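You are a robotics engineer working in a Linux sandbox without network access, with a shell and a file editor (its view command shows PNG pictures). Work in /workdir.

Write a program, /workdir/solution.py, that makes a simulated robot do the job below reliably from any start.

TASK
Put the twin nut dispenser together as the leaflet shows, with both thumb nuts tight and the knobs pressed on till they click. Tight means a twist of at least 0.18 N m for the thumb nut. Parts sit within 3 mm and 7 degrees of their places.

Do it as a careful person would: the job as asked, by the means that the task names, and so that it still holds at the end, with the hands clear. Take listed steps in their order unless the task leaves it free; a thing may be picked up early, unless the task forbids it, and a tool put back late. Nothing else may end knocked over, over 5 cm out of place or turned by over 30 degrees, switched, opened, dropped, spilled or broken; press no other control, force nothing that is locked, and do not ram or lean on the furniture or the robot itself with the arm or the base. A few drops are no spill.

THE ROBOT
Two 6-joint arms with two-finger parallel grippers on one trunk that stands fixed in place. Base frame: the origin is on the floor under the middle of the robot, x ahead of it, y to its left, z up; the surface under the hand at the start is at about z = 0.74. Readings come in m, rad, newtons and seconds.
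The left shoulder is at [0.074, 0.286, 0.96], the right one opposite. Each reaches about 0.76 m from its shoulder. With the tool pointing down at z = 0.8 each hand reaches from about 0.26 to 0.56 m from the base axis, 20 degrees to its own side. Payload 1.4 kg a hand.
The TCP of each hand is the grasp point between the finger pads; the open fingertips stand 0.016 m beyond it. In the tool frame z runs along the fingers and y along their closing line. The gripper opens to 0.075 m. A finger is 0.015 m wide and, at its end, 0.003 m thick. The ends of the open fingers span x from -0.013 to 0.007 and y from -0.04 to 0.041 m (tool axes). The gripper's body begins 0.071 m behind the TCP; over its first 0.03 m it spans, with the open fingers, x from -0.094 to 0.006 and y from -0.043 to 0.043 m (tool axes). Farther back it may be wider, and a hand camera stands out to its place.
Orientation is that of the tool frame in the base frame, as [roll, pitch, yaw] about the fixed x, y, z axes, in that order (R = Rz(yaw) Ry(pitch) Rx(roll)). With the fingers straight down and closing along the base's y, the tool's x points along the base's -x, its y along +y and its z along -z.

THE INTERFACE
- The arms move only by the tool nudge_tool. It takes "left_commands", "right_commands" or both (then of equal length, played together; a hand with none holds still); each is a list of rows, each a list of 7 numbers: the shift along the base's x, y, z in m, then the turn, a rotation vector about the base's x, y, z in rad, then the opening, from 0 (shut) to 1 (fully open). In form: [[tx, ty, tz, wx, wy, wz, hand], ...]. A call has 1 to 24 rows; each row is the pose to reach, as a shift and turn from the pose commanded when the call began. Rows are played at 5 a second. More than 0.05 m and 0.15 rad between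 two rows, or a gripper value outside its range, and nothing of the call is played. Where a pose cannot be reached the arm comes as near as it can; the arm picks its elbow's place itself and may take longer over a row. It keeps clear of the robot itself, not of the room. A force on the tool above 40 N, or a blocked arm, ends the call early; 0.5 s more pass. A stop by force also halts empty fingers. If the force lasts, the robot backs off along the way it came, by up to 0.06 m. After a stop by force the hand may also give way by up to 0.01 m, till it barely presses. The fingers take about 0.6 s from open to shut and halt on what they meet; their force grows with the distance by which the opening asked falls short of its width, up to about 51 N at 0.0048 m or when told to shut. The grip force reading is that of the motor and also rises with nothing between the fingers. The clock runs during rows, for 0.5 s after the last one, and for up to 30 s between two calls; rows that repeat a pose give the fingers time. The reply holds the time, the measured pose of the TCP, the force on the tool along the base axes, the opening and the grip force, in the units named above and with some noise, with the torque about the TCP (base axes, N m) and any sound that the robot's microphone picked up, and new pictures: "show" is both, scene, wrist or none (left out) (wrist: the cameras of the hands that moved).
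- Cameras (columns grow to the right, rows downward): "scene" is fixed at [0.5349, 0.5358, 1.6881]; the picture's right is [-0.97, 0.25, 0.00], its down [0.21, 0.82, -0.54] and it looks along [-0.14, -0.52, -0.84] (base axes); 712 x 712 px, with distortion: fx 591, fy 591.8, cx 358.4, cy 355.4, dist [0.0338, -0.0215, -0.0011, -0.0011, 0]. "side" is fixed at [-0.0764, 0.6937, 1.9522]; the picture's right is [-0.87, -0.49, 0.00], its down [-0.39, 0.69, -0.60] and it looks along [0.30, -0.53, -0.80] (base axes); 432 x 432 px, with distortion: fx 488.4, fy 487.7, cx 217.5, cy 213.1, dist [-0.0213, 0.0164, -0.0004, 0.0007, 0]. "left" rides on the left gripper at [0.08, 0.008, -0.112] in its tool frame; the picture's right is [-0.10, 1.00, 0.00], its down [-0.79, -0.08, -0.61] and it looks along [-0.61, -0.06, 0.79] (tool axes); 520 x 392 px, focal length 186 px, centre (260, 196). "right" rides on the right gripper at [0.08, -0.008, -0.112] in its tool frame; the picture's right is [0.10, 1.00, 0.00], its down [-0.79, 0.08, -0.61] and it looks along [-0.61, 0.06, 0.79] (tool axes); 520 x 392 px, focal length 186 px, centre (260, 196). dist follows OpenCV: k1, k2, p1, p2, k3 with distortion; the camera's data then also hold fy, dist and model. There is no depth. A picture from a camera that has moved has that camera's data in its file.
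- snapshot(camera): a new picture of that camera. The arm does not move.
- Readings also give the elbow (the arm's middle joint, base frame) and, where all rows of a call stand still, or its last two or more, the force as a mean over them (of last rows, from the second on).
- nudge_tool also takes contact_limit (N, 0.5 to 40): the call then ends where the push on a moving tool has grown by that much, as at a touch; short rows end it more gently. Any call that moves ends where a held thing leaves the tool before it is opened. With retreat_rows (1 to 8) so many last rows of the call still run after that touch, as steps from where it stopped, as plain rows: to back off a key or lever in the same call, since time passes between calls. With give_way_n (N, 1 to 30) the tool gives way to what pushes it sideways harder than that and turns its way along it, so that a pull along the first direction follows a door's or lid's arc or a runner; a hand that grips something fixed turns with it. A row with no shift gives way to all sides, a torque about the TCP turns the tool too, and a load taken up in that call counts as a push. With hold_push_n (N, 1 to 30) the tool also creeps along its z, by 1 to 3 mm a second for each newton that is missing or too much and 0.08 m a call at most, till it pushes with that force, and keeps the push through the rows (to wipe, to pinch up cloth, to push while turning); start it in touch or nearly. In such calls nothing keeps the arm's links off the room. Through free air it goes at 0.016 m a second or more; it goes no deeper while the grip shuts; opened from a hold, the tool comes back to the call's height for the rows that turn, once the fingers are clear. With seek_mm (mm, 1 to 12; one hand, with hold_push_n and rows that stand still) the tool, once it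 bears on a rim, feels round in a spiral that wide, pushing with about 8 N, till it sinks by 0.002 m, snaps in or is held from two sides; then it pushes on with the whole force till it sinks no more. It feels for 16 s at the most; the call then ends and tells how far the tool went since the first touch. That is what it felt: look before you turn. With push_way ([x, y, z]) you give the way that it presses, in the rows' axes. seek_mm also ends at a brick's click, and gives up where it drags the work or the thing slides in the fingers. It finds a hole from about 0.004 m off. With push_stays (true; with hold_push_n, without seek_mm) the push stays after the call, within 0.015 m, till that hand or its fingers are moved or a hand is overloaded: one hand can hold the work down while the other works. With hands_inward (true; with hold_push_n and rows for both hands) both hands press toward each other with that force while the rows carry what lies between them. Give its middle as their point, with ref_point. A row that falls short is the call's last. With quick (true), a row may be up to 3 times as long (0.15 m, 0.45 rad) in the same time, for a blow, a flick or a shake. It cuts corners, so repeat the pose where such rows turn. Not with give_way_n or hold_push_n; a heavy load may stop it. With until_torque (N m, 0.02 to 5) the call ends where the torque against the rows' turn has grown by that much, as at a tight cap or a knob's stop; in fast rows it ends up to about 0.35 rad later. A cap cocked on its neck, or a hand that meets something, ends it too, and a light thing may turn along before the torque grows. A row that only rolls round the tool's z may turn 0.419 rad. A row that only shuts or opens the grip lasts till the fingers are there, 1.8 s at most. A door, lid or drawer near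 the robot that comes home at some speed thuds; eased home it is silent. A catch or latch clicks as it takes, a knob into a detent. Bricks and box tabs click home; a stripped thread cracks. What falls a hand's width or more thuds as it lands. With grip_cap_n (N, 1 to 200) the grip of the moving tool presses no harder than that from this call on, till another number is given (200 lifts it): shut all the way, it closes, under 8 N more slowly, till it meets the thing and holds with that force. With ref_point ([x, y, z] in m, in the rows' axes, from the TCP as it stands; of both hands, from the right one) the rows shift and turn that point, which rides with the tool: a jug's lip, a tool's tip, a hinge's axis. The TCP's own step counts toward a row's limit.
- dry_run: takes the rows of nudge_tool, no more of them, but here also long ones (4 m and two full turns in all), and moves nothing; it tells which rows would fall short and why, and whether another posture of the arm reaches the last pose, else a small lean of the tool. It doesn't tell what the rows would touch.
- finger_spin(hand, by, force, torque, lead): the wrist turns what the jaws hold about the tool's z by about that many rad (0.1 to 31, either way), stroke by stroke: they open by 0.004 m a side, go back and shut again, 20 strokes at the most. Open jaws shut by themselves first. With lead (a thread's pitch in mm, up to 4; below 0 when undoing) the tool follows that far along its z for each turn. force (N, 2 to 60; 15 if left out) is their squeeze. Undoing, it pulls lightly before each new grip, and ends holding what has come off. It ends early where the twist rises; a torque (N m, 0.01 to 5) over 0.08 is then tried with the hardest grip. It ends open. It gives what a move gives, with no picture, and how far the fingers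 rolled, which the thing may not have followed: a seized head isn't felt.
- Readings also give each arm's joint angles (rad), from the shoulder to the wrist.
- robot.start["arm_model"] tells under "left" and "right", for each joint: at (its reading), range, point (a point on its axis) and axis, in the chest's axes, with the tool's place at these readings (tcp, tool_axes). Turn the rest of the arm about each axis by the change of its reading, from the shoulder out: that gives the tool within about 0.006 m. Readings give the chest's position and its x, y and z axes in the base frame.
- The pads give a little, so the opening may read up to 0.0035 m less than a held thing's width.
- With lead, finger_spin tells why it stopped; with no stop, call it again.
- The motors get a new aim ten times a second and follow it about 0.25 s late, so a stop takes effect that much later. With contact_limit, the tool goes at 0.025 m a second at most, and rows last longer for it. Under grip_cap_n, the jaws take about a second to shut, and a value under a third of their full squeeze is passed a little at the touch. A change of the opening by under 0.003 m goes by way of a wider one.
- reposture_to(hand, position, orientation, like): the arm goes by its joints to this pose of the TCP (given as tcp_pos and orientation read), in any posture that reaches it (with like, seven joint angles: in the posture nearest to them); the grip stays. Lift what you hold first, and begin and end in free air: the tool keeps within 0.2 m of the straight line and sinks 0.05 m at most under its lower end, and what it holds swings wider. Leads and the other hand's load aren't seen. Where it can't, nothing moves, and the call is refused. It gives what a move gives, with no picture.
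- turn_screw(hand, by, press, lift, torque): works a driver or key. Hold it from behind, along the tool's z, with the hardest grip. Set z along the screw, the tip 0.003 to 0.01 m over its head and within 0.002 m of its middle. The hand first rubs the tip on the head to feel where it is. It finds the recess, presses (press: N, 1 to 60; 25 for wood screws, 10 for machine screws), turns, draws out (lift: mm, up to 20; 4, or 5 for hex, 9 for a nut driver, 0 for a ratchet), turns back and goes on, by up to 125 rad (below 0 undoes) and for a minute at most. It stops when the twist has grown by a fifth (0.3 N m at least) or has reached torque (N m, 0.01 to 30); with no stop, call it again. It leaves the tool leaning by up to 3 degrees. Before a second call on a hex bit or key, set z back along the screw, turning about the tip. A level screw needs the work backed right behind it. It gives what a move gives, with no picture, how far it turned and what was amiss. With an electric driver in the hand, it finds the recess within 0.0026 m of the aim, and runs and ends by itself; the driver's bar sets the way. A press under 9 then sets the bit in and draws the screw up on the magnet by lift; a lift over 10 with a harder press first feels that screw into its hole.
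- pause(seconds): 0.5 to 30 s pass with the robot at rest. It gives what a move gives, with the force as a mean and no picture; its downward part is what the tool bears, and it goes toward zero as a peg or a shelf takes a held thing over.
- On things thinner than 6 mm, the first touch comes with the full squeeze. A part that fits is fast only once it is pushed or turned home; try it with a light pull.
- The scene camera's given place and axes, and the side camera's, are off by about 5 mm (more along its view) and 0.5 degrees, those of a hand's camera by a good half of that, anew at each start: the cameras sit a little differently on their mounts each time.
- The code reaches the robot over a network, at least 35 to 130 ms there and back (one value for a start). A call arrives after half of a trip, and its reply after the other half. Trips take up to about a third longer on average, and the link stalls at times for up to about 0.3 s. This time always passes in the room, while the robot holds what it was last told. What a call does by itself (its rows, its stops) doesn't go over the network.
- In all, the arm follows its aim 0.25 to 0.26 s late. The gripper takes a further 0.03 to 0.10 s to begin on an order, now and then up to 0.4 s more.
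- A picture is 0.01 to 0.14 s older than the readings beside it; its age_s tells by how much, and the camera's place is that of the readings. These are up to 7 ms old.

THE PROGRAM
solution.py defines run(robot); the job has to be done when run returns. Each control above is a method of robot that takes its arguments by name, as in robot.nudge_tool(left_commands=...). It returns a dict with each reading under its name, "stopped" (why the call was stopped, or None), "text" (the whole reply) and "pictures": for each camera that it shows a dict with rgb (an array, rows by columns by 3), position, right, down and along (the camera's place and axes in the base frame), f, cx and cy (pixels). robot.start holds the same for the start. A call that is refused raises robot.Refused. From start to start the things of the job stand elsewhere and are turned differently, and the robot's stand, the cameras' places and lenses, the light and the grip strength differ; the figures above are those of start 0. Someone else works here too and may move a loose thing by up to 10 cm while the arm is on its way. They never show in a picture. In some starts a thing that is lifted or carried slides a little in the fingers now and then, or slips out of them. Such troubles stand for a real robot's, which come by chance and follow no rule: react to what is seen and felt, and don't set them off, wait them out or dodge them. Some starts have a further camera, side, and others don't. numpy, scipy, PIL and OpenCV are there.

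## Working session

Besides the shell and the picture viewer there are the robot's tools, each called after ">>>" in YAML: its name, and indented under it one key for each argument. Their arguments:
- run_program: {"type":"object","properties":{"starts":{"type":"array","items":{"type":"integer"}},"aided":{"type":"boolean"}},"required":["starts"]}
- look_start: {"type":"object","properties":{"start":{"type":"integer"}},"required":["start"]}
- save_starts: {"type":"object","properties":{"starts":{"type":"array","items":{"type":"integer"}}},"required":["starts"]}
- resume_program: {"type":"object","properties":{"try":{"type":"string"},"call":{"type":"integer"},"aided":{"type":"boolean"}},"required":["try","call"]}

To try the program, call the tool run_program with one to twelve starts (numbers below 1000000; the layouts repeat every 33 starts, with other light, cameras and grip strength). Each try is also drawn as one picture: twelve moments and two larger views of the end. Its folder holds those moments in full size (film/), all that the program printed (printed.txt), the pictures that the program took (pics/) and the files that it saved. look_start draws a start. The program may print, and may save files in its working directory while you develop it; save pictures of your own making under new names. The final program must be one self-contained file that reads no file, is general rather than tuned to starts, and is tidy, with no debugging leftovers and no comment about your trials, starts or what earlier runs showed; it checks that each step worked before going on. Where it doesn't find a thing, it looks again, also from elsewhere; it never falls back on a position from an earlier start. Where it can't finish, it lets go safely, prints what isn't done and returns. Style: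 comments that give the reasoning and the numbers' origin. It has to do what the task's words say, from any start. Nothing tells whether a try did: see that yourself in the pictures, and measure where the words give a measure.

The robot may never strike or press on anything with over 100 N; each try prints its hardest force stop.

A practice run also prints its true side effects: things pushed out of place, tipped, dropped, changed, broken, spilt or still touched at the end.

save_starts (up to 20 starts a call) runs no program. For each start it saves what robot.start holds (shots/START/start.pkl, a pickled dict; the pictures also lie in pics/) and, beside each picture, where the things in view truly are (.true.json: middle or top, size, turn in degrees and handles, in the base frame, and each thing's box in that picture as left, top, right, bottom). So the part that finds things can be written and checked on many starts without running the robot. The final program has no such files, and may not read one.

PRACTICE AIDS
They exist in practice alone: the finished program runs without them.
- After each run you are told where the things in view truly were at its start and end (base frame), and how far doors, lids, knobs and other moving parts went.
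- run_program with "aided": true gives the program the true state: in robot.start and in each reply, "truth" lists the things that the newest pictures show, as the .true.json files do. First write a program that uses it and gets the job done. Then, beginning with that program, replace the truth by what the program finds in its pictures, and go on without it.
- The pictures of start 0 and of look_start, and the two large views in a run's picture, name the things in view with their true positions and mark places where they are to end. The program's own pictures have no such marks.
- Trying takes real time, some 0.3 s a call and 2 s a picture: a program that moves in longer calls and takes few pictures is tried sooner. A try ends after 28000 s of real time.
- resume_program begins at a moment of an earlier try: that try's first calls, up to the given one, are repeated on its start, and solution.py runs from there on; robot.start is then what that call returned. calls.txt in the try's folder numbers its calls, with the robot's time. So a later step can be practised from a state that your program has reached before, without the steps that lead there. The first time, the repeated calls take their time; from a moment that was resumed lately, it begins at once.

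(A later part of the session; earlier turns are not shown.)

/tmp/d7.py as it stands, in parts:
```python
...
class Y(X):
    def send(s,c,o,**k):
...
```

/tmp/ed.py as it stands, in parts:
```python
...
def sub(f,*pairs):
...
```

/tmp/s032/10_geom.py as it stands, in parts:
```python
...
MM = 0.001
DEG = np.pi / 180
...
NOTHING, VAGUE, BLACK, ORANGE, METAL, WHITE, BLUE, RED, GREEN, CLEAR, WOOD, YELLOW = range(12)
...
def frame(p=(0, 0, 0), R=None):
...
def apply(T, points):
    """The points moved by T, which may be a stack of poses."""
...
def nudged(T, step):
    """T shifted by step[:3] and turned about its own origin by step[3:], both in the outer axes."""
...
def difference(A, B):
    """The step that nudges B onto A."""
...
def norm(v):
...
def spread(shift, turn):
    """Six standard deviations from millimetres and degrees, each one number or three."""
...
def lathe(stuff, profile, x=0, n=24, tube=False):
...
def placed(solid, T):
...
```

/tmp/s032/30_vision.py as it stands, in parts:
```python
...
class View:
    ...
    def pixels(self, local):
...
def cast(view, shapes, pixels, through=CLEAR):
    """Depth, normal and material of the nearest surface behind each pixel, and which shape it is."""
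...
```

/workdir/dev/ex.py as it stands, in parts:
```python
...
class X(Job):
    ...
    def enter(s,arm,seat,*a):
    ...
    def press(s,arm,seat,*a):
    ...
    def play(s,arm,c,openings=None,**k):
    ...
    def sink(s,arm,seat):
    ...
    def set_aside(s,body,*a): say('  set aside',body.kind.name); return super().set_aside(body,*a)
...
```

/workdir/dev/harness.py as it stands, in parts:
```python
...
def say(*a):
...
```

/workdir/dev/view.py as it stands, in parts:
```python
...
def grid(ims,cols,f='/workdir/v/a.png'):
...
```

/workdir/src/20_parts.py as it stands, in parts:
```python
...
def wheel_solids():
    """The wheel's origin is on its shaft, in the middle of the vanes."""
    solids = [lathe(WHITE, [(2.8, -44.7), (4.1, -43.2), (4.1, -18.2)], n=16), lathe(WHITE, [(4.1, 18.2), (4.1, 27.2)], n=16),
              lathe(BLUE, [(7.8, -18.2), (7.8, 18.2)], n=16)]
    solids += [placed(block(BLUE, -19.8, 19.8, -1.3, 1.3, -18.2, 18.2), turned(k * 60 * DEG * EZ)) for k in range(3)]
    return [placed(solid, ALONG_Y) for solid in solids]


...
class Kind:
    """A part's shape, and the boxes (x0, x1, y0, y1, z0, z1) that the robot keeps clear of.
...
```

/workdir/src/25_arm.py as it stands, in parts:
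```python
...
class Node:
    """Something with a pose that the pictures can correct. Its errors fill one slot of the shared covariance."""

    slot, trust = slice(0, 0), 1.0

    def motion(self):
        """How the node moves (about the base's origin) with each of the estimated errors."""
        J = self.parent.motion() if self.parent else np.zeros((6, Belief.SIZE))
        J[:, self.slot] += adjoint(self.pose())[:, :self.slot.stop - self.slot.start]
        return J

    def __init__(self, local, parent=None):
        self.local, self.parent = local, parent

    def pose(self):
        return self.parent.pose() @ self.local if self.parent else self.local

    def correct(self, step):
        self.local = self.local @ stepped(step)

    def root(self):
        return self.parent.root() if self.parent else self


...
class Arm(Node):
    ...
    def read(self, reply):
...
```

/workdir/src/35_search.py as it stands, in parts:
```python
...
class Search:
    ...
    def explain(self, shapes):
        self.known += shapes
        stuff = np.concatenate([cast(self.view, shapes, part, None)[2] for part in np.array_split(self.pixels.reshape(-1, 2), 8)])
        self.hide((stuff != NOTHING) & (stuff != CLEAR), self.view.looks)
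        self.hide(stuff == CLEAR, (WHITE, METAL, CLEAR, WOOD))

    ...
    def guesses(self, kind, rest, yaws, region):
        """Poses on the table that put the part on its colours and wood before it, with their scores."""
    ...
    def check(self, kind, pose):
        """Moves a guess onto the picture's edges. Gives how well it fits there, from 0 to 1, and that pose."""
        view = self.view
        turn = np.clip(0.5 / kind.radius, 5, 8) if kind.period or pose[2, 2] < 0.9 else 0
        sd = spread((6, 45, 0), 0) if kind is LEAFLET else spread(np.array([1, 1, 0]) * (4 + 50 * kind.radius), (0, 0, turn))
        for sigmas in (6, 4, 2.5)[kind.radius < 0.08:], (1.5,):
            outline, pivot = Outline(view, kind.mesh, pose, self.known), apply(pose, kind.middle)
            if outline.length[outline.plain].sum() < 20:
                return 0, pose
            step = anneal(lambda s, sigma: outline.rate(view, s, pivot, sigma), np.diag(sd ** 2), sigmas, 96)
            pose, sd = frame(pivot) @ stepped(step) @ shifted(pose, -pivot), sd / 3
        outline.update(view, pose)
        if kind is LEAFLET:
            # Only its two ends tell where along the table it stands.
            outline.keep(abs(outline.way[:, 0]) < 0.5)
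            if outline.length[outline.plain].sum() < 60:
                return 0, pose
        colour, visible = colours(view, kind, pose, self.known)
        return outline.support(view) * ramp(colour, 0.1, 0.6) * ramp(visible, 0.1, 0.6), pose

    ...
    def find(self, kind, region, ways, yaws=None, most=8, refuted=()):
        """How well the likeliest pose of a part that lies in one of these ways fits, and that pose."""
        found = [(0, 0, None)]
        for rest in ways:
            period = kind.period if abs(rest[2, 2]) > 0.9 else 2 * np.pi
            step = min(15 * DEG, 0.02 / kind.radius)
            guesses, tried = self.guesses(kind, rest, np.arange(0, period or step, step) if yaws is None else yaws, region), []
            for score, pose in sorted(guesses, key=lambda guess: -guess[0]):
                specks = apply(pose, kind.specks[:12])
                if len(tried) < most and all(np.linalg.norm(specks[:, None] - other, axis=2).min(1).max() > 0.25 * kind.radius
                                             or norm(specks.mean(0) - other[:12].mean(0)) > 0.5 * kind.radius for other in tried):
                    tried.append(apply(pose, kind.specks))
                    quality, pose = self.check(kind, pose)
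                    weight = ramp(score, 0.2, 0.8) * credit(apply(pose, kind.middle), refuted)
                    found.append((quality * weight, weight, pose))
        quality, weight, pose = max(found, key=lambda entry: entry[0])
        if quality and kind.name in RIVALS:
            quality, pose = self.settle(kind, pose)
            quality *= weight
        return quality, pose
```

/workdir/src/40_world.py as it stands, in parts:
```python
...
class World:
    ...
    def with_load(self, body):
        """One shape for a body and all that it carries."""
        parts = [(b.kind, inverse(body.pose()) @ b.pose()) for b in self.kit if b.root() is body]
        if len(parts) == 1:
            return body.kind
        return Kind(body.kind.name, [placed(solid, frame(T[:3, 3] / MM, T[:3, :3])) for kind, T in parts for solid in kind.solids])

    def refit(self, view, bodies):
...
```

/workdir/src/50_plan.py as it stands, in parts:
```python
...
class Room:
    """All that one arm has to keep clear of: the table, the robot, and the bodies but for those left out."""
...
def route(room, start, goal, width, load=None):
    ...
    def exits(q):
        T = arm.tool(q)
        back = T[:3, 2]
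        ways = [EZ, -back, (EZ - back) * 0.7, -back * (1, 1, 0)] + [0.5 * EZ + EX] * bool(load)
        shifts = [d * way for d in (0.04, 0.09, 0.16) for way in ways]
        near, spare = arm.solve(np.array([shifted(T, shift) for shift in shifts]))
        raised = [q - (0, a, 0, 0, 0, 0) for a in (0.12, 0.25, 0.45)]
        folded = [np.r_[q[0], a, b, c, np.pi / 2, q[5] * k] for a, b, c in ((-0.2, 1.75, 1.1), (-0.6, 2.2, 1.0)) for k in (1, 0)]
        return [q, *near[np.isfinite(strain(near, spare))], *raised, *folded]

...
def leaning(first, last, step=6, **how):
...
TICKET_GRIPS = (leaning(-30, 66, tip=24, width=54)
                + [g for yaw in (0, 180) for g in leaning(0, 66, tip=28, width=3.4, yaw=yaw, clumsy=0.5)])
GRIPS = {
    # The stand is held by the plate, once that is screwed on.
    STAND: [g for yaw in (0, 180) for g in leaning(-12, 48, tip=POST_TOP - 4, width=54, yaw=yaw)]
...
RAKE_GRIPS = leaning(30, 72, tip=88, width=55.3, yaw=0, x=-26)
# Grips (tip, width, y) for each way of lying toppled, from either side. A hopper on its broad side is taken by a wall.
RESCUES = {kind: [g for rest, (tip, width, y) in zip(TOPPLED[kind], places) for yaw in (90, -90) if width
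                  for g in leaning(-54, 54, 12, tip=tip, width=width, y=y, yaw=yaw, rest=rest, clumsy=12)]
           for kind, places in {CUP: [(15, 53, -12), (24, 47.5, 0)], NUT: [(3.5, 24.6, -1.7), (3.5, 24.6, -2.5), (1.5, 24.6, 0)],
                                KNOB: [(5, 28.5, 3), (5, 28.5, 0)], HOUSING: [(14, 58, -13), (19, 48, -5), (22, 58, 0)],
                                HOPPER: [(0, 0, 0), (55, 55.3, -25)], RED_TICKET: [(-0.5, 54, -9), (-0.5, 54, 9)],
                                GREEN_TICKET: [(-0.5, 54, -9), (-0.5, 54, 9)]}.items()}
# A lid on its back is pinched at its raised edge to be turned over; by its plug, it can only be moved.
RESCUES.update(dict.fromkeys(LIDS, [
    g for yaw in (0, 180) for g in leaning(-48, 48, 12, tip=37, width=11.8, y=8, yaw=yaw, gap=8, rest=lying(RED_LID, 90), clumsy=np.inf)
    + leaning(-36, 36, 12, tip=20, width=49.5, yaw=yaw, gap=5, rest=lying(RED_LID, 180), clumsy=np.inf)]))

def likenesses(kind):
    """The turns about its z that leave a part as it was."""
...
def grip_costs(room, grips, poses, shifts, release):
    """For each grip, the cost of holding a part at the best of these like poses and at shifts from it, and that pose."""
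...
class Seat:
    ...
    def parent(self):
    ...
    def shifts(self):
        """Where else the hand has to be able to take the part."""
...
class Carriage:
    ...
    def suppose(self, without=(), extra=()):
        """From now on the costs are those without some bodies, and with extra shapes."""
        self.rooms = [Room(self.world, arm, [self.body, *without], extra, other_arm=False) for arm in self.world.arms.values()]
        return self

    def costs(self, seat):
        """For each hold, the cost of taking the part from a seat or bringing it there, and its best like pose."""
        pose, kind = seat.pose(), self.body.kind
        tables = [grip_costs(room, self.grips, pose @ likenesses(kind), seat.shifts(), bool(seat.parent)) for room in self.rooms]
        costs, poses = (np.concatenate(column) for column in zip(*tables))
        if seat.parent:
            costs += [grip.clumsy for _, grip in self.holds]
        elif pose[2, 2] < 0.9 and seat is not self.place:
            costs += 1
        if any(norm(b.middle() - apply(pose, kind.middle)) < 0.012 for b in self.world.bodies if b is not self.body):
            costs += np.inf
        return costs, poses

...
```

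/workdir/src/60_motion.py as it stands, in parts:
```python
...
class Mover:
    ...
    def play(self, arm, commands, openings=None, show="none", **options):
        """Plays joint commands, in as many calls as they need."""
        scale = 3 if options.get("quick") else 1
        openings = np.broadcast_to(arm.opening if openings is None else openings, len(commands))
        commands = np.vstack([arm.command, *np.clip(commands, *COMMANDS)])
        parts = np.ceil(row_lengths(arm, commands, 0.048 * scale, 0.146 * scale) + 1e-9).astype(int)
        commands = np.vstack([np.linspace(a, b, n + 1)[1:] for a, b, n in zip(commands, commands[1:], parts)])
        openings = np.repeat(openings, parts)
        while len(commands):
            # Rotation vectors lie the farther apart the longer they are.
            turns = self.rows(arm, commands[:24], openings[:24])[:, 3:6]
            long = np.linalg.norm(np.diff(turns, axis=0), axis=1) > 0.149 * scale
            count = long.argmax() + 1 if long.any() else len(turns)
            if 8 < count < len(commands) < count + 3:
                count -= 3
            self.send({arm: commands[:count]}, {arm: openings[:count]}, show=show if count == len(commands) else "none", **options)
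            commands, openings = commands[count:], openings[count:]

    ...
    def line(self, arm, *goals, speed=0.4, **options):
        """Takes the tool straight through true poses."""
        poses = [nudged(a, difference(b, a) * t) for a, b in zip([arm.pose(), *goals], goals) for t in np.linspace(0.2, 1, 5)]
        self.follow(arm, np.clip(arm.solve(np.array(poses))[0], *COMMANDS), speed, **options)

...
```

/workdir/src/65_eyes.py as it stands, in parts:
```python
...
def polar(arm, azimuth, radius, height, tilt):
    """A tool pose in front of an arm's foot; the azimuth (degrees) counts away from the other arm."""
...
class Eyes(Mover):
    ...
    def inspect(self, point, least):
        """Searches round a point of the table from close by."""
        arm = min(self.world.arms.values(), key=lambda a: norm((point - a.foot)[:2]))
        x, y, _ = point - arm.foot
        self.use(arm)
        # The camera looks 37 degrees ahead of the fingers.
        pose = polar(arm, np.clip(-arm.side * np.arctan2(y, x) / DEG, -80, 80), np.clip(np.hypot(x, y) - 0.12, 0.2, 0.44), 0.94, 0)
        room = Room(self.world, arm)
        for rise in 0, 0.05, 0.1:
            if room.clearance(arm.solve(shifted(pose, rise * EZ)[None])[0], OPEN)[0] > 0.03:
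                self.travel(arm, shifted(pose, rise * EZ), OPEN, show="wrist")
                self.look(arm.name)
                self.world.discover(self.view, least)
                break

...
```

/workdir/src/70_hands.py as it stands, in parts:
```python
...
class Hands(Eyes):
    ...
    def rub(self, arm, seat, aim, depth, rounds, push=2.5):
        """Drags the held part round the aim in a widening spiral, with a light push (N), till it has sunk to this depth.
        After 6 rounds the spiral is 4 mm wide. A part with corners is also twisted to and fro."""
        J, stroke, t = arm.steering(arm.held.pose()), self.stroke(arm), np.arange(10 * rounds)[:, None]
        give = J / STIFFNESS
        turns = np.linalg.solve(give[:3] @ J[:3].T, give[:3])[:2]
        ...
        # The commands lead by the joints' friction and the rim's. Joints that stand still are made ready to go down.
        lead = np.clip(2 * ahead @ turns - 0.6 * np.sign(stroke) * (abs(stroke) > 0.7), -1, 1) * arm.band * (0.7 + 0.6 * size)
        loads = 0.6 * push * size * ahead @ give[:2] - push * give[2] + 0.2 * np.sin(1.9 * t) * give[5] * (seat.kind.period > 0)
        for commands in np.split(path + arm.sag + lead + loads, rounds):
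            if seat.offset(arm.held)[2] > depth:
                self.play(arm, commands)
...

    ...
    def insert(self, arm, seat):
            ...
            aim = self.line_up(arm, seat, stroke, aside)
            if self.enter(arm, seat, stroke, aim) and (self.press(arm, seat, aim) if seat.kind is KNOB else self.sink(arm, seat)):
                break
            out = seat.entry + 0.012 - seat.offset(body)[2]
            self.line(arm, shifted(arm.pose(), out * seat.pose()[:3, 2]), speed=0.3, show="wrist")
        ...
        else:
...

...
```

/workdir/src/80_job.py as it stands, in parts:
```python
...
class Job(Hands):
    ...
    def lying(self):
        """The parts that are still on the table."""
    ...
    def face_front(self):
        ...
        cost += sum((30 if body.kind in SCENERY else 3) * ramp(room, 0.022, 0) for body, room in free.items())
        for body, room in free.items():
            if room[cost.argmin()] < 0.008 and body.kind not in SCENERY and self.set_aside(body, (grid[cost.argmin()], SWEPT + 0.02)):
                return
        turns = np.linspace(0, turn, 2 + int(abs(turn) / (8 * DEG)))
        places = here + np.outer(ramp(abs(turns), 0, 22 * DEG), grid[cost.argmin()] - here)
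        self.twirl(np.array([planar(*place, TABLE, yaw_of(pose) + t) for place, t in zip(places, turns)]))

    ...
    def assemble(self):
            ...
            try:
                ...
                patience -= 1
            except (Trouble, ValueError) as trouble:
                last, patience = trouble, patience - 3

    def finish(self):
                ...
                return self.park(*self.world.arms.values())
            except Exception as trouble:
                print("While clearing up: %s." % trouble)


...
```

```bash
cd /workdir; cat src/30_vision.py
```

```text
# ------------------------------------------------------------------ pictures

class View:
    """One picture, freed of lens distortion, with the camera's pose T (x right, y down, z along)."""

    def __init__(self, picture):
        rgb = np.ascontiguousarray(picture["rgb"])
        self.f, self.c = float(picture["f"]), np.array([picture["cx"], picture["cy"]], float) - 0.5
        if "dist" in picture:
            K = np.array([[self.f, 0, self.c[0]], [0, self.f, self.c[1]], [0, 0, 1]])
            given = K.copy()
            given[1, 1] = picture["fy"]
            maps = cv2.initUndistortRectifyMap(given, np.array(picture["dist"], float), None, K,
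                                               rgb.shape[1::-1], cv2.CV_32FC1)
            rgb = cv2.remap(rgb, *maps, cv2.INTER_CUBIC, borderMode=cv2.BORDER_REPLICATE)
        self.rgb = rgb
        self.size = np.array(rgb.shape[1::-1])
        u, _, vt = np.linalg.svd(np.array([picture["right"], picture["down"], picture["along"]]).T)
        self.T = frame(picture["position"], u @ vt)
        # The power lifts the weak edges of the black parts.
        self.tone = cv2.GaussianBlur(255 * (rgb.astype(np.float32) / 255) ** 0.8, (0, 0), 0.6)
        self.camera, self.blockers, self.looks, self.distances, self.near = None, [], {}, None, {}

    def pixels(self, local):
        return local[..., :2] / np.maximum(local[..., 2:], 1e-4) * self.f + self.c

    def project(self, points):
        return self.pixels(apply(inverse(self.T), points))

    def rays(self, pixels):
        return np.c_[(pixels - self.c) / self.f, np.ones(len(pixels))]

    def at_height(self, pixels, z):
        way = self.rays(np.atleast_2d(pixels)) @ self.T[:3, :3].T
        return self.T[:3, 3] + way * ((z - self.T[2, 3]) / np.minimum(way[:, 2], -1e-3))[:, None]

    def inside(self, pixels, margin=2):
        return np.all((pixels > margin) & (pixels < self.size - 1 - margin), axis=-1)

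    def wood_colour(self, before):
        """The table's colour in this picture, which is much like the one before. A camera's cast can be as strong as
        the wood's own tint, so at first it is the yellowest of the common colours where the table has to be."""
        grid = np.mgrid[0:self.size[0]:4, 0:self.size[1]:4].reshape(2, -1).T
        x, y, _ = self.at_height(grid, TABLE).T
        colours = self.rgb[grid[:, 1], grid[:, 0]].astype(float)
        colours = colours[(x > 0.25) & (x < 0.7) & (abs(y) < 0.8) & (colours[:, 2] > 45)]
        tints = np.log(colours[:, :1] + 8) - np.log(colours[:, 1:] + 8)
        if before is None:
            counts = KDTree(tints[::5]).query_ball_point(tints[::5], 0.04, return_length=True)
            before = colours[::5][np.argmax(tints[::5, 1] + 9 * (counts > 0.4 * counts.max()))]
        red, yellow = (tints - np.log((before[0] + 8) / (before[1:] + 8))).T
        wood = (abs(red) < 0.12) & (yellow > -0.14) & (yellow < 0.3)
        return np.median(colours[wood], 0) if wood.sum() > 500 else before

    def table(self):
        """The table's extent (x0, x1, y0, y1), as far as this picture shows it."""
        x, y = np.mgrid[0.1:1.1:0.005, -1.1:1.1:0.005]
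        pixels = self.project(np.stack([x, y, np.full_like(x, TABLE)], -1))
        wood = cv2.morphologyEx(np.uint8((read(self.looks[WOOD], pixels) > 0.5) & self.inside(pixels)),
                                cv2.MORPH_OPEN, np.ones((7, 7))) > 0
        x, y = x[wood.sum(1) > 12, 0], y[0, wood.sum(0) > 12]
        return np.array([x[0], x[-1], y[0], y[-1]])

    def classify(self, wood):
        """How much each pixel looks like each material. Measuring against the table's colour takes out
        the light and the camera's cast; grey things then lie at a = -0.12, b = 0.22."""
        colour = cv2.GaussianBlur(self.rgb.astype(np.float32), (0, 0), 0.7) + 8
        r, g, b = np.log(colour / (wood + 8).astype(np.float32)).transpose(2, 0, 1)
        a, b, light = r - g, b - g, (r + g + b) / 3
        looks = {RED: ramp(a, 0.15, 0.4) * ramp(b + 0.3 * a, -0.1, 0.1),
                 ORANGE: ramp(a, 0.12, 0.3) * ramp(b + 0.3 * a, 0, -0.2),
                 GREEN: ramp(a, -0.2, -0.45) * ramp(b, 0.2, 0.05), BLUE: ramp(a, -0.2, -0.35) * ramp(b, 0.32, 0.48),
                 YELLOW: ramp(abs(a + 0.03), 0.25, 0.12) * ramp(b, -0.2, -0.45)}
        plain = 1 - np.minimum(sum(looks.values()), 1)
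        grey = ramp(b - a, 0.08, 0.22)
        looks[BLACK] = plain * ramp(light + 0.5 * (1 - grey), -0.2, -0.65)
        looks[WHITE] = looks[METAL] = looks[CLEAR] = plain * grey * ramp(light, -1.1, -0.7)
        looks[WOOD] = plain * (1 - grey) * ramp(light, -1.4, -1.0)
        self.looks = looks

    def nearness(self, sigma):
        """For eight directions, how near each pixel is to an edge that runs that way,
        less what the clutter around it would give by chance."""
        if self.distances is None:
            smooth = cv2.GaussianBlur(self.tone, (0, 0), 0.6)
            grey = smooth.mean(2, keepdims=True)
            channels = np.concatenate([grey, 1.4 * (smooth - grey)], axis=2)
            gx, gy = (cv2.Sobel(channels, cv2.CV_32F, *order) for order in ((1, 0), (0, 1)))
            xx, yy, xy = (np.einsum("ijk,ijk->ij", u, v) for u, v in ((gx, gx), (gy, gy), (gx, gy)))
            angle, size = 0.5 * np.arctan2(2 * xy, xx - yy), np.sqrt(xx + yy)
            edges = cv2.Canny((size * np.cos(angle)).astype(np.int16), (size * np.sin(angle)).astype(np.int16),
                              30, 50, L2gradient=True) > 0
            self.distances = []
            for k in range(8):
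                free = np.ones(edges.shape, np.uint8)
                free[edges] = abs(wrap(angle[edges] - k * np.pi / 8, np.pi)) > 0.3
                self.distances.append(np.minimum(cv2.distanceTransform(free, cv2.DIST_L2, 3) * 8, 255).astype(np.uint8))
        if sigma not in self.near:
            table = np.exp(-0.5 * (np.arange(256) / 8 / sigma) ** 2).astype(np.float32)
            maps = [cv2.LUT(d, table) for d in self.distances]
            self.near[sigma] = np.array([m - 0.7 * cv2.blur(m, (31, 31)) for m in maps])
        return self.near[sigma]


def read(image, pixels):
    """Bilinear lookup at pixels of shape (rows, columns, 2)."""
    return cv2.remap(image, pixels.astype(np.float32), None, cv2.INTER_LINEAR, borderMode=cv2.BORDER_REPLICATE)


def cast(view, shapes, pixels, through=CLEAR):
    """Depth, normal and material of the nearest surface behind each pixel, and which shape it is."""
    rays = view.rays(pixels).astype(np.float32)
    near = np.zeros(len(rays), np.float32)
    normals, stuff, owner = np.zeros((len(rays), 3)), np.full(len(rays), NOTHING), np.full(len(rays), -1)
    to_camera = inverse(view.T)
    for index, (mesh, T) in enumerate(shapes):
        T = to_camera @ T
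        points = apply(T, mesh.points)
        chosen = np.arange(len(rays))
        if points[:, 2].min() > 0.005:
            spots = view.pixels(points)
            chosen = np.flatnonzero(np.all((pixels >= spots.min(0)) & (pixels <= spots.max(0)), axis=1))
        if not len(chosen) or points[:, 2].max() < 0.005:
            continue
        a, b, c = points[mesh.faces].transpose(1, 0, 2)
        spans = np.cross(b, c), np.cross(c, a), np.cross(a, b)
        volume = np.einsum("ij,ij->i", a, spans[0])
        front = np.flatnonzero((volume < -1e-15) & (mesh.stuff != through))
        if not len(front):
            continue
        # A ray's weights on a triangle's corners are all positive where it hits; they sum to 1 / depth.
        w = [rays[chosen] @ (span[front] / volume[front, None]).T.astype(np.float32) for span in spans]
        nearness = (w[0] + w[1] + w[2]) * (np.minimum(np.minimum(w[0], w[1]), w[2]) > -1e-4)
        face = nearness.argmax(1)
        nearness = nearness[np.arange(len(face)), face]
        nearer = nearness > near[chosen]
        chosen, face = chosen[nearer], front[face[nearer]]
        near[chosen], owner[chosen] = nearness[nearer], index
        normals[chosen], stuff[chosen] = mesh.normals[face] @ T[:3, :3].T, mesh.stuff[face]
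    return 1 / np.maximum(near, 0.01), normals, stuff, owner


class Outline:
    """Points along the edges of one shape that a view should show, past the other shapes."""

    def __init__(self, view, mesh, pose, others=(), spacing=2.5):
        T = inverse(view.T) @ pose
        points = apply(T, mesh.points)
        a, b = points[mesh.edges[:, 0]], points[mesh.edges[:, 1]]
        facing = np.einsum("ikj,ij->ik", mesh.normals[mesh.edges[:, 2:]] @ T[:3, :3].T, a) < 0
        clear = mesh.stuff[mesh.edges[:, 2]] == CLEAR
        shown = (facing[:, 0] != facing[:, 1]) | (mesh.sharp & (facing[:, 0] | clear))
        shown = np.flatnonzero(shown & (np.minimum(a[:, 2], b[:, 2]) > 0.004))
        length = np.minimum(np.linalg.norm(view.pixels(a[shown]) - view.pixels(b[shown]), axis=1), 600)
        count = np.maximum(np.round(length / spacing), length > 0.8).astype(int)
        edge = np.repeat(shown, count)
        t = (np.arange(len(edge)) - np.repeat(np.cumsum(count) - count, count) + 0.5) / np.repeat(count, count)
        t = t * a[edge, 2] / (t * a[edge, 2] + (1 - t) * b[edge, 2])
        start, end = mesh.points[mesh.edges[edge, 0]], mesh.points[mesh.edges[edge, 1]]
        self.own = start + t[:, None] * (end - start)
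        self.way = (end - start) / np.linalg.norm(end - start, axis=1, keepdims=True)
        self.length, self.clear = np.repeat(length / np.maximum(count, 1), count), clear[edge]
        self.update(view, pose)
        self.keep(view.inside(self.pixel))
        # Look just beside each point: the edge shows if nothing is in front and its two sides differ.
        beside = np.vstack([self.pixel - 0.4 * self.normal, self.pixel + 0.4 * self.normal])
        depth, normal, stuff, owner = cast(view, [(mesh, pose), *others, *view.blockers], beside)
        depth, normal, owner = depth.reshape(2, -1), normal.reshape(2, -1, 3), owner.reshape(2, -1)
        self.sides = stuff.reshape(2, -1).T
        z = self.local[:, 2]
        slack = 0.3 * MM + 2.0 * z / view.f
        # The shape's own surface, where it is seen at a grazing angle, may be much nearer than its edge.
        free = (depth.max(0) > z - slack) & np.all(((depth > z - 2.5 * slack) | (owner == 0)) & (self.sides.T != VAGUE), axis=0)
        hit = view.rays(beside).reshape(2, -1, 3) * depth[..., None]
        differ = (((normal[0] * normal[1]).sum(1) < 0.93) | (abs(((hit[0] - hit[1]) * normal[0]).sum(1)) > MM)
                  | (self.sides[:, 0] != self.sides[:, 1]) | self.clear)
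        # On the shape's rim: +1 where the normal points out of it, -1 where it points in.
        self.outward = (owner[0] == 0).astype(float) - (owner[1] == 0)
        self.plain = (self.sides[:, 0] != self.sides[:, 1]) | self.clear
        self.crease = abs(depth[0] - depth[1]) < 2 * slack
        self.keep(free & differ)
        if len(self.length) > 8:
            self.keep(~self.shadowed())

    def shadowed(self):
        """The creases that run so close beside an edge in depth that they would be drawn onto it."""
        others = KDTree(self.pixel).query(self.pixel, 8)[1]
        way = self.pixel[others] - self.pixel[:, None]
        across = abs((way * self.normal[:, None]).sum(2))
        beside = (across > 0.5) & (across < 3.2) & ((way ** 2).sum(2) - across ** 2 < 2.5)
        parallel = abs((self.normal[others] * self.normal[:, None]).sum(2)) > 0.9
        return self.crease & (beside & parallel & ~self.crease[others]).any(1)

    def keep(self, chosen):
        for name, value in vars(self).items():
            setattr(self, name, value[chosen])

    def update(self, view, pose):
        self.world = apply(pose, self.own)
        self.local = apply(inverse(view.T), self.world)
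        self.pixel = view.pixels(self.local)
        way = self.way @ pose[:3, :3].T @ view.T[:3, :3]
        tangent = way[:, :2] * self.local[:, 2:] - self.local[:, :2] * way[:, 2:]
        self.normal = tangent[:, ::-1] * [-1, 1] / (np.linalg.norm(tangent, axis=1, keepdims=True) + 1e-12)

    def gradient(self, view, pivot):
        """How far each point moves along its normal, in pixels, for a rigid step about the pivot."""
        x, z = self.local[:, :2], self.local[:, 2:]
        G = np.c_[self.normal, -(self.normal * x).sum(1, keepdims=True) / z] * view.f / z @ view.T[:3, :3].T
        return np.c_[G, np.cross(self.world - pivot, G)]

    def match(self, view, sigma):
        """How far along its normal each point's edge is in the picture, and the belief in that."""
        reach = np.ceil(2.5 * sigma)
        s = np.arange(-reach - 2, reach + 2.01, 0.5)
        line = self.pixel[:, None] + s[:, None] * self.normal[:, None]
        along = (self.normal[:, ::-1] * [-1, 1])[:, None]
        colour = sum(read(view.tone, line + k * along) for k in (-1, 0, 1)) / 3
        step = colour[:, 4:-2] - colour[:, 2:-4]
        grey = step.mean(2, keepdims=True)
        strength = np.sqrt(grey[..., 0] ** 2 + 2 * ((step - grey) ** 2).sum(2))
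        left, mid, right = strength[:, :-2], strength[:, 1:-1], strength[:, 2:]
        place = s[4:-4] + 0.25 * np.clip((right - left) / np.maximum(2 * mid - left - right, 1e-6), -1, 1)
        quality = (mid > left) * (mid >= right) * mid ** 2 / (mid ** 2 + 7.0 ** 2) * (1 + np.minimum(mid, 60) / 60) / 2
        # The colours beside a step should be those of the model, and black is darker than what lies beside it.
        for stuff in set(self.sides.ravel()) - {NOTHING}:
            look = read(view.looks[stuff], line)
            for side, beside in enumerate((look[:, 1:-7], look[:, 7:-1])):
                quality *= np.where(self.sides[:, side, None] == stuff, 0.3 + 0.7 * ramp(beside, 0, 0.6), 1)
        lighter = np.diff((self.sides != BLACK).astype(int), axis=1)
        quality *= np.where(lighter * grey[:, 1:-1, 0] < -0.3 * mid, 0.1, 1)
        weight = quality * np.exp(-0.5 * (place / sigma) ** 2)
        total = weight.sum(1)
        return (weight * place).sum(1) / (total + 1e-9), total / (total + 0.08)

    def support(self, view):
        """The share of the outline that the picture shows."""
        shift, belief = self.match(view, 1.0)
        return np.average(ramp(belief, 0.2, 0.7) * (abs(shift) < 1.2), weights=self.length * self.plain)

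    def rate(self, view, steps, pivot, sigma):
        """How well the points sit on the picture's edges after each rigid step about the pivot."""
        pick = slice(None, None, 1 + len(self.length) // 120)
        to_camera = view.T[:3, :3].T
        turns = (to_camera @ Rotation.from_rotvec(steps[:, 3:]).as_matrix()).astype(np.float32)
        local = (self.world[pick] - pivot).astype(np.float32) @ turns.transpose(0, 2, 1)
        local += ((pivot + steps[:, :3] - view.T[:3, 3]) @ to_camera.T)[:, None]
        pixel = np.clip(np.rint(view.pixels(local)), 0, view.size - 1).astype(int)
        direction = np.rint(np.arctan2(self.normal[pick, 1], self.normal[pick, 0]) / (np.pi / 8)).astype(int) % 8
        weight = (self.length * np.where(self.clear, 0.5, np.where(self.plain, 1, 0.4)))[pick] * pick.step
        return view.nearness(sigma)[direction, pixel[..., 1], pixel[..., 0]] @ weight


def anneal(score, covariance, sigmas, count=360):
    """Particle search, coarse to fine, for the step that scores best among those that the covariance allows."""
    values, vectors = np.linalg.eigh(covariance)
    root = vectors * np.sqrt(np.maximum(values, 0))
    random = np.random.default_rng(0)
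    z = random.standard_normal((3 * count, len(root)))
    z[0] = 0
    stride = 0.5
    for sigma in np.repeat(sigmas, 2):
        value = score(z @ root.T, sigma) - 1.5 * (z ** 2).sum(1)
        best = z[np.argsort(-value)[:count // 12]]
        z = np.repeat(best, 12, axis=0)
        z = np.vstack([best, z + stride * random.standard_normal(z.shape) * random.random((len(z), 1))])
        stride *= 0.75
    return best[0] @ root.T


class Fit:
    """Brings the belief into line with one picture. Afterwards, support[body] is the share of
    the body's outline that the picture shows, for those bodies of which a length (pixels) should be in view."""

    GOOD = 0.5

    def __init__(self, belief, view, bodies, others):
        self.belief, self.view, self.camera = belief, view, view.camera
        self.bodies, self.everything = bodies, [*bodies, *others]
        self.change, self.P = np.zeros(Belief.SIZE), belief.P
        self.trace()
        self.search()
        self.refine((2, 1.4))
        self.trace()
        self.support = {body: outline.support(view) for body, outline in self.outlines.items()}
        self.length = {body: outline.length[outline.plain].sum() for body, outline in self.outlines.items()}
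        for body in [b for b in self.outlines if self.support[b] < self.GOOD]:
            del self.outlines[body]
        self.refine((1.2, 1))
        belief.P = self.P

    def trace(self):
        self.view.T = self.camera.pose()
        shapes = {body: body.shape() for body in self.everything}
        self.outlines = {}
        for body in self.bodies:
            outline = Outline(self.view, *shapes[body], [shape for b, shape in shapes.items() if b is not body])
            if outline.length[outline.plain].sum() > 25:
                self.outlines[body] = outline

    def relative(self, body, pivot):
        """The body's motion against the camera, about the pivot."""
        return adjoint(frame(-pivot)) @ (body.motion() - self.camera.motion())

    def blur(self, body, P):
        """The doubt about where the body's outline is in the picture, in pixels."""
        G = self.outlines[body].gradient(self.view, np.zeros(3)) @ self.relative(body, np.zeros(3))
        return np.sqrt(((G @ P) * G).sum(1).mean())

    def search(self):
        """Where the doubt is too wide for the edges to be followed, searches: first for the camera
        (with all that it does not carry), then for each body that is still in doubt."""
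        view, found = self.view, {}
        apart = [b for b in self.outlines if b.root() is not self.camera.root()]
        if apart and min(self.blur(b, self.P) for b in apart) > 1.5:
            pivot = view.T[:3, 3]
            spreads = [J @ self.P @ J.T for J in (self.relative(b, pivot) for b in apart)]
            step = anneal(lambda s, sigma: sum(self.outlines[b].rate(view, s, pivot, sigma) for b in apart),
                          min(spreads, key=np.trace), (6, 4, 2.5))
            for body in apart:
                shift = self.outlines[body].gradient(view, pivot) @ step
                found[body] = self.evidence(body, shift, np.ones(len(shift)), 3.0)
            self.solve(found.values())
            self.trace()
        for body in sorted(self.outlines, key=lambda b: -self.outlines[b].length.sum()):
            blur = self.blur(body, self.P)
            if blur > 1.5:
                outline, pivot = self.outlines[body], body.middle()
                J = self.relative(body, pivot)
                step = anneal(lambda s, sigma: outline.rate(view, s, pivot, sigma), J @ self.P @ J.T,
                              (6, 4, 2.5, 1.5) if blur > 4 else (2.5, 1.5), 180)
                shift = outline.gradient(view, pivot) @ step
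                found[body] = self.evidence(body, shift, np.ones(len(shift)), 1.5)
                self.solve(found.values())

    def evidence(self, body, shift, weight, slack):
        """What shifts of the body's outline say about the errors, as an information matrix and vector.

        Neighbouring points err together, so a floor is set under the doubt: slack pixels for the
        whole outline, and as much for its swelling, which blur and sharpening bring about."""
        outline, pivot = self.outlines[body], body.middle()
        G = np.c_[outline.gradient(self.view, pivot), outline.outward]
        weight = weight * outline.length / 2
        H, g = G.T @ (G * weight[:, None]), G.T @ (weight * shift)
        H[6, 6] += 1 / (1.5 * slack) ** 2
        H, g = H[:6, :6] - np.outer(H[:6, 6], H[6, :6]) / H[6, 6], g[:6] - H[:6, 6] * g[6] / H[6, 6]
        pixel = slack * norm(pivot - self.view.T[:3, 3]) / self.view.f + 0.1 * MM
        # A held part looks the same in every picture, so what its size says of its distance must not add up.
        sight = np.r_[pivot - self.view.T[:3, 3], 0, 0, 0] * (0.05 if body.root() is self.camera.root() else 0.01)
        floor = np.diag(np.repeat([pixel, pixel / body.kind.radius], 3) ** 2) + np.outer(sight, sight)
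        damp = np.linalg.inv(np.eye(6) + H @ floor)
        J = self.relative(body, pivot)
        information = J.T @ damp @ H @ J
        return information, J.T @ damp @ g + information @ self.change

    def solve(self, evidence):
        self.P = self.belief.narrowed(sum((H for H, _ in evidence), np.zeros_like(self.P)))
        change = self.P @ sum((g for _, g in evidence), np.zeros(Belief.SIZE))
        self.belief.correct(change - self.change)
        self.change = change
        self.view.T = self.camera.pose()
        for body, outline in self.outlines.items():
            outline.update(self.view, body.pose())

    def refine(self, sigmas):
        for sigma in sigmas:
            self.solve([self.evidence(body, *outline.match(self.view, sigma), 0.2)
                        for body, outline in self.outlines.items()])
```

```bash
cd /workdir/dev; python3 - <<'E'
from ed import *
p='/workdir/src/10_geom.py'; s=open(p).read()
open(p,'w').write('''"""Puts the twin nut dispenser together, step by step as its leaflet shows.

The arms' readings are some millimetres and degrees off, and the seats have about a millimetre of play. So models of
the parts are fitted to every picture, and one filter estimates the parts' poses together with the errors of the arms
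and cameras. A part is lined up with its seat by the hand's camera, felt into it with a light push, and looked at again
once the fingers have let go. Whatever has moved, slipped or fallen is sought and taken anew.
"""
'''+s)
sub('20','''    solids = [lathe(WHITE, [(2.8, -44.7), (4.1, -43.2), (4.1, -18.2)], n=16), lathe(WHITE, [(4.1, 18.2), (4.1, 27.2)], n=16),
              lathe(BLUE, [(7.8, -18.2), (7.8, 18.2)], n=16)]''','''    solids = [lathe(WHITE, [(2.8, -44.7), (4.1, -43.2), (4.1, -18.2)], n=16),
              lathe(WHITE, [(4.1, 18.2), (4.1, 27.2)], n=16), lathe(BLUE, [(7.8, -18.2), (7.8, 18.2)], n=16)]''')
sub('25','''    def __init__(self, local, parent=None):
        self.local, self.parent = local, parent

    def pose(self):
        return self.parent.pose() @ self.local if self.parent else self.local
''','''    def pose(self):
        return self.parent.pose() @ self.local if self.parent else self.local
''','''    slot, trust = slice(0, 0), 1.0
''','''    slot, trust = slice(0, 0), 1.0

    def __init__(self, local, parent=None):
        self.local, self.parent = local, parent
''')
sub('30','''        free = (depth.max(0) > z - slack) & np.all(((depth > z - 2.5 * slack) | (owner == 0)) & (self.sides.T != VAGUE), axis=0)
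''','''        free = ((depth > z - 2.5 * slack) | (owner == 0)) & (self.sides.T != VAGUE)
        free = free.all(0) & (depth.max(0) > z - slack)
''')
sub('35','''        stuff = np.concatenate([cast(self.view, shapes, part, None)[2] for part in np.array_split(self.pixels.reshape(-1, 2), 8)])
''','''        parts = np.array_split(self.pixels.reshape(-1, 2), 8)
        stuff = np.concatenate([cast(self.view, shapes, part, None)[2] for part in parts])
''','''        sd = spread((6, 45, 0), 0) if kind is LEAFLET else spread(np.array([1, 1, 0]) * (4 + 50 * kind.radius), (0, 0, turn))
''','''        shift = 4 + 50 * kind.radius
        sd = spread((6, 45, 0), 0) if kind is LEAFLET else spread((shift, shift, 0), (0, 0, turn))
''','''            guesses, tried = self.guesses(kind, rest, np.arange(0, period or step, step) if yaws is None else yaws, region), []
            for score, pose in sorted(guesses, key=lambda guess: -guess[0]):
                specks = apply(pose, kind.specks[:12])
                if len(tried) < most and all(np.linalg.norm(specks[:, None] - other, axis=2).min(1).max() > 0.25 * kind.radius
                                             or norm(specks.mean(0) - other[:12].mean(0)) > 0.5 * kind.radius for other in tried):
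''','''            turns, tried = np.arange(0, period or step, step) if yaws is None else yaws, []
            for score, pose in sorted(self.guesses(kind, rest, turns, region), key=lambda guess: -guess[0]):
                specks = apply(pose, kind.specks[:12])
                differs = (np.linalg.norm(specks[:, None] - other, axis=2).min(1).max() > 0.25 * kind.radius
                           or norm(specks.mean(0) - other[:12].mean(0)) > 0.5 * kind.radius for other in tried)
                if len(tried) < most and all(differs):
''')
sub('40','''        return Kind(body.kind.name, [placed(solid, frame(T[:3, 3] / MM, T[:3, :3])) for kind, T in parts for solid in kind.solids])
''','''        solids = [placed(solid, frame(T[:3, 3] / MM, T[:3, :3])) for kind, T in parts for solid in kind.solids]
        return Kind(body.kind.name, solids)
''')
sub('50','''        folded = [np.r_[q[0], a, b, c, np.pi / 2, q[5] * k] for a, b, c in ((-0.2, 1.75, 1.1), (-0.6, 2.2, 1.0)) for k in (1, 0)]
''','''        folded = [np.r_[q[0], fold, np.pi / 2, roll]
                  for fold in ((-0.2, 1.75, 1.1), (-0.6, 2.2, 1.0)) for roll in (q[5], 0)]
''','''           for kind, places in {CUP: [(15, 53, -12), (24, 47.5, 0)], NUT: [(3.5, 24.6, -1.7), (3.5, 24.6, -2.5), (1.5, 24.6, 0)],
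                                KNOB: [(5, 28.5, 3), (5, 28.5, 0)], HOUSING: [(14, 58, -13), (19, 48, -5), (22, 58, 0)],
                                HOPPER: [(0, 0, 0), (55, 55.3, -25)], RED_TICKET: [(-0.5, 54, -9), (-0.5, 54, 9)],
                                GREEN_TICKET: [(-0.5, 54, -9), (-0.5, 54, 9)]}.items()}
''','''           for kind, places in {CUP: [(15, 53, -12), (24, 47.5, 0)], KNOB: [(5, 28.5, 3), (5, 28.5, 0)],
                                NUT: [(3.5, 24.6, -1.7), (3.5, 24.6, -2.5), (1.5, 24.6, 0)],
                                HOUSING: [(14, 58, -13), (19, 48, -5), (22, 58, 0)], HOPPER: [(0, 0, 0), (55, 55.3, -25)],
                                **dict.fromkeys(TICKETS, [(-0.5, 54, -9), (-0.5, 54, 9)])}.items()}
''','''    g for yaw in (0, 180) for g in leaning(-48, 48, 12, tip=37, width=11.8, y=8, yaw=yaw, gap=8, rest=lying(RED_LID, 90), clumsy=np.inf)
''','''    g for yaw in (0, 180) for g in
    leaning(-48, 48, 12, tip=37, width=11.8, y=8, yaw=yaw, gap=8, rest=lying(RED_LID, 90), clumsy=np.inf)
''','''        self.rooms = [Room(self.world, arm, [self.body, *without], extra, other_arm=False) for arm in self.world.arms.values()]
''','''        self.rooms = [Room(self.world, arm, [self.body, *without], extra, other_arm=False)
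                      for arm in self.world.arms.values()]
''','''        tables = [grip_costs(room, self.grips, pose @ likenesses(kind), seat.shifts(), bool(seat.parent)) for room in self.rooms]
''','''        tables = [grip_costs(room, self.grips, pose @ likenesses(kind), seat.shifts(), bool(seat.parent))
                  for room in self.rooms]
''',"Grips (tip, width, y) for each way of lying toppled, from either side. A hopper on its broad side is taken by a wall.","Grips (tip, width, y) for each way of lying toppled, from either side. A hopper on its broad side is too wide for that.")
sub('60','''            self.send({arm: commands[:count]}, {arm: openings[:count]}, show=show if count == len(commands) else "none", **options)
''','''            shown = show if count == len(commands) else "none"
            self.send({arm: commands[:count]}, {arm: openings[:count]}, show=shown, **options)
''','''        poses = [nudged(a, difference(b, a) * t) for a, b in zip([arm.pose(), *goals], goals) for t in np.linspace(0.2, 1, 5)]
''','''        legs = zip([arm.pose(), *goals], goals)
        poses = [nudged(a, difference(b, a) * t) for a, b in legs for t in np.linspace(0.2, 1, 5)]
''')
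sub('65','''        pose = polar(arm, np.clip(-arm.side * np.arctan2(y, x) / DEG, -80, 80), np.clip(np.hypot(x, y) - 0.12, 0.2, 0.44), 0.94, 0)
''','''        radius = np.clip(np.hypot(x, y) - 0.12, 0.2, 0.44)
        pose = polar(arm, np.clip(-arm.side * np.arctan2(y, x) / DEG, -80, 80), radius, 0.94, 0)
''')
sub('70','''        lead = np.clip(2 * ahead @ turns - 0.6 * np.sign(stroke) * (abs(stroke) > 0.7), -1, 1) * arm.band * (0.7 + 0.6 * size)
        loads = 0.6 * push * size * ahead @ give[:2] - push * give[2] + 0.2 * np.sin(1.9 * t) * give[5] * (seat.kind.period > 0)
''','''        ways = np.clip(2 * ahead @ turns - 0.6 * np.sign(stroke) * (abs(stroke) > 0.7), -1, 1)
        lead, twist = ways * arm.band * (0.7 + 0.6 * size), 0.2 * np.sin(1.9 * t) * (seat.kind.period > 0)
        loads = 0.6 * push * size * ahead @ give[:2] - push * give[2] + twist * give[5]
''','''            if self.enter(arm, seat, stroke, aim) and (self.press(arm, seat, aim) if seat.kind is KNOB else self.sink(arm, seat)):
                break
''','''            if self.enter(arm, seat, stroke, aim):
                if self.press(arm, seat, aim) if seat.kind is KNOB else self.sink(arm, seat):
                    break
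''')
sub('80','''        for body, room in free.items():
            if room[cost.argmin()] < 0.008 and body.kind not in SCENERY and self.set_aside(body, (grid[cost.argmin()], SWEPT + 0.02)):
                return
''','''        best = cost.argmin()
        for body, room in free.items():
            if room[best] < 0.008 and body.kind not in SCENERY and self.set_aside(body, (grid[best], SWEPT + 0.02)):
                return
''',"grid[cost.argmin()] - here)","grid[best] - here)",
'''            except (Trouble, ValueError) as trouble:
                last, patience''','''            except Exception as trouble:
                print("Setback: %s." % trouble)
                last, patience''')
E
grep -n "except" ex.py; sed -n 44,58p ex.py | cut -c1-220; cat /tmp/ma.txt /tmp/mb.txt | cut -c1-60; python3 -m pyflakes --version 2>&1 | head -1
```

```text
51:        except Trouble as t: say('  TROUBLE',s.robot.n,t); s.troubles.append('%d %s'%(s.robot.n,str(t)[:60])); raise
90:    except Trouble as t: msg='FAILED '+str(t)
91:    except KeyboardInterrupt: msg='until'
92:    except Exception: msg='CRASH '+traceback.format_exc()[-200:]; say(traceback.format_exc())
95:    except Exception: msg+=' FINISH '+traceback.format_exc()[-100:]
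        s.seat=None; r=super().sweep(nut); say('  sweep',r[0].name,r[1].tilt,r[3]/DEG); return r
    def play(s,arm,c,openings=None,**k):
        super().play(arm,c,openings,**k)
        if k.get('quick') and openings is None: s.twists.append('%.2f'%s.reply[arm.name+'_moment'][2])
        elif k.get('quick'): s.twists.append('|')
    def guard(s,fn,*a):
        try: return fn(*a)
        except Trouble as t: say('  TROUBLE',s.robot.n,t); s.troubles.append('%d %s'%(s.robot.n,str(t)[:60])); raise
    def recover(s): s.guard(super().recover)
    def advance(s,seats):
        checkpoint(s,seats[0].kind.name)
        if seats[0].kind is s.until: raise KeyboardInterrupt
        s.guard(super().advance,seats)
    def screw(s,seat):
        checkpoint(s,'screw'); s.twists=[]
15 DONE 17 t 826 calls 431 cpu 63  [] A kno.l36> cup.l18 cup
python3.13: No module named pyflakes
```

```bash
cd /workdir/dev; python3 - <<'E'
s=open('ex.py').read()
s=s.replace("""str(t)[:60])); raise
""","""str(t)[:60])); raise
        except Exception as t: say('  BUG',s.robot.n,traceback.format_exc()); s.troubles.append('%d BUG %s'%(s.robot.n,repr(t)[:80])); raise
""",1)
open('ex.py','w').write(s)
E
sed -n 84,104p ex.py | cut -c1-200; sleep 420; cat /tmp/ma.txt /tmp/mb.txt | cut -c1-70
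```

```text
def main(robot,cls=X,until=None):
    robot=Logged(robot); t0=time.time(); resumed=robot.start['time_s']>0
    if resumed: robot.start=dict(robot.start,pictures=robot.start.get('pictures') or {})
    j=cls(robot); j.troubles=[]
    if resumed: restore(j,robot); j.resumed=True; robot.start=dict(robot.start,pictures={'scene':None})
    j.until=until
    try: j.assemble(); msg='DONE'
    except Trouble as t: msg='FAILED '+str(t)
    except KeyboardInterrupt: msg='until'
    except Exception: msg='CRASH '+traceback.format_exc()[-200:]; say(traceback.format_exc())
    say(msg)
    try: j.finish(); j.look('scene'); audit(j)
    except Exception: msg+=' FINISH '+traceback.format_exc()[-100:]
    print(msg,'| placed',sum(s.body is not None for s in j.seats),'| t %.0f wall %.0f cpu %.0f MB %d'%(robot.t,time.time()-t0,time.process_time(),resource.getrusage(0).ru_maxrss/1024),'|',j.troubles)
18 DONE 17 t 748 calls 390 cpu 108  [] RAKEF A hou.l12> hop.l12 D,[0.0
0 DONE 17 t 717 calls 368 cpu 30  [] cup.r18 cup.l30 pla.r24 nut.r24 n
1 DONE 17 t 853 calls 426 cpu 45  [] cup.l36 cup.r36 pla.l42 nut.r30 n
2 DONE 17 t 754 calls 402 cpu 34  [] cup.r24 cup.l30 pla.r36 nut.r24 n
3 DONE 17 t 686 calls 360 cpu 37  [] cup.r18 cup.l24 pla.r24 nut.l18 n
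4 DONE 17 t 818 calls 421 cpu 36  [] cup.l30 cup.r36 pla.l36 nut.r24 n
5 DONE 17 t 668 calls 349 cpu 43  [] A nut.l36> cup.l18 cup.r18 pla.l3
6 DONE 17 t 891 calls 459 cpu 50  [] A kno.l42> cup.l30 cup.l42 pla.l3
7 DONE 17 t 770 calls 402 cpu 97  [] hop.r36 D,[0.009,0.069,0.000]> RA
15 DONE 17 t 826 calls 431 cpu 63  [] A kno.l36> cup.l18 cup.l48 pla.l
16 DONE 17 t 772 calls 387 cpu 37  [] cup.r12 cup.l36 pla.r18 nut.r18 
17 DONE 17 t 832 calls 417 cpu 29  [] cup.r36 cup.l42 pla.l36 nut.r24 
19 DONE 17 t 806 calls 435 cpu 61  [] hop.l66 D,[-0.049,-0.049,0.000]>
20 DONE 17 t 726 calls 381 cpu 43  [] cup.l12 cup.l18 pla.l6 nut.l18 n
21 DONE 17 t 694 calls 362 cpu 37  [] cup.r18 cup.r24 pla.r24 nut.l30 
22 DONE 17 t 816 calls 426 cpu 41  [] cup.r30 cup.r36 pla.r42 nut.r24 
23 DONE 17 t 680 calls 355 cpu 41  [] cup.r12 cup.r18 pla.l18> pla.r12
24 DONE 17 t 697 calls 359 cpu 37  [] cup.r18 cup.l24 pla.r30 nut.l24 
25 DONE 17 t 762 calls 407 cpu 45  [] cup.r18 cup.l18 pla.l30 nut.r12 
26 DONE 17 t 755 calls 373 cpu 38  [] cup.r12 cup.l30 pla.r18 nut.r18 
27 DONE 17 t 681 calls 366 cpu 27  [] cup.l18 cup.r30 pla.l30 nut.r24 
```

```bash
cd /workdir/dev; sleep 200; cat /tmp/ma.txt /tmp/mb.txt | cut -c1-40 | grep -c "DONE 17"; cat /tmp/ma.txt /tmp/mb.txt | grep -v " \[\] " | cut -c1-200;  python3 replay.py 043_310 0 70 2>&1 | tail -12 | cut -c1-160; python3 mock.py 23 | cut -c1-250; pgrep -f mock.py
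```

```text
32
Traceback (most recent call last):
  File "/workdir/dev/replay.py", line 26, in <module>
    replay(sys.argv[1],int(sys.argv[2]),int(sys.argv[3])); print(open('log.txt').read())
    ~~~~~~^^^^^^^^^^^^^^^^^^^^^^^^^^^^^^^^^^^^^^^^^^^^^^^
  File "/workdir/dev/replay.py", line 20, in replay
    r=Replay(run,n,last); j=cls(r); j.troubles=[]
  File "/workdir/dev/replay.py", line 8, in __init__
    s.C=calls(run); s.n=n; s.nl=n; s.end=last; s.start=unpack(s.C[-1][2]); s.last=s.C[n][2]; s.t=0; s.truth=next((s.C[k][2]['truth'] for k in range(n,0,-1) if k
                                                                                  ~~~^^^
KeyError: 0
23 DONE 17 t 680 calls 355 cpu 38  [] cup.r12 cup.r18 pla.l18> pla.r12 nut.l24 nut.r12 hou.r18 hou.r48 whe.r18 whe.l36 kno.l30 kno.l36 hop.r30 hop.l48 lid.r30 lid.l48 tic.r48 tic.r48
```

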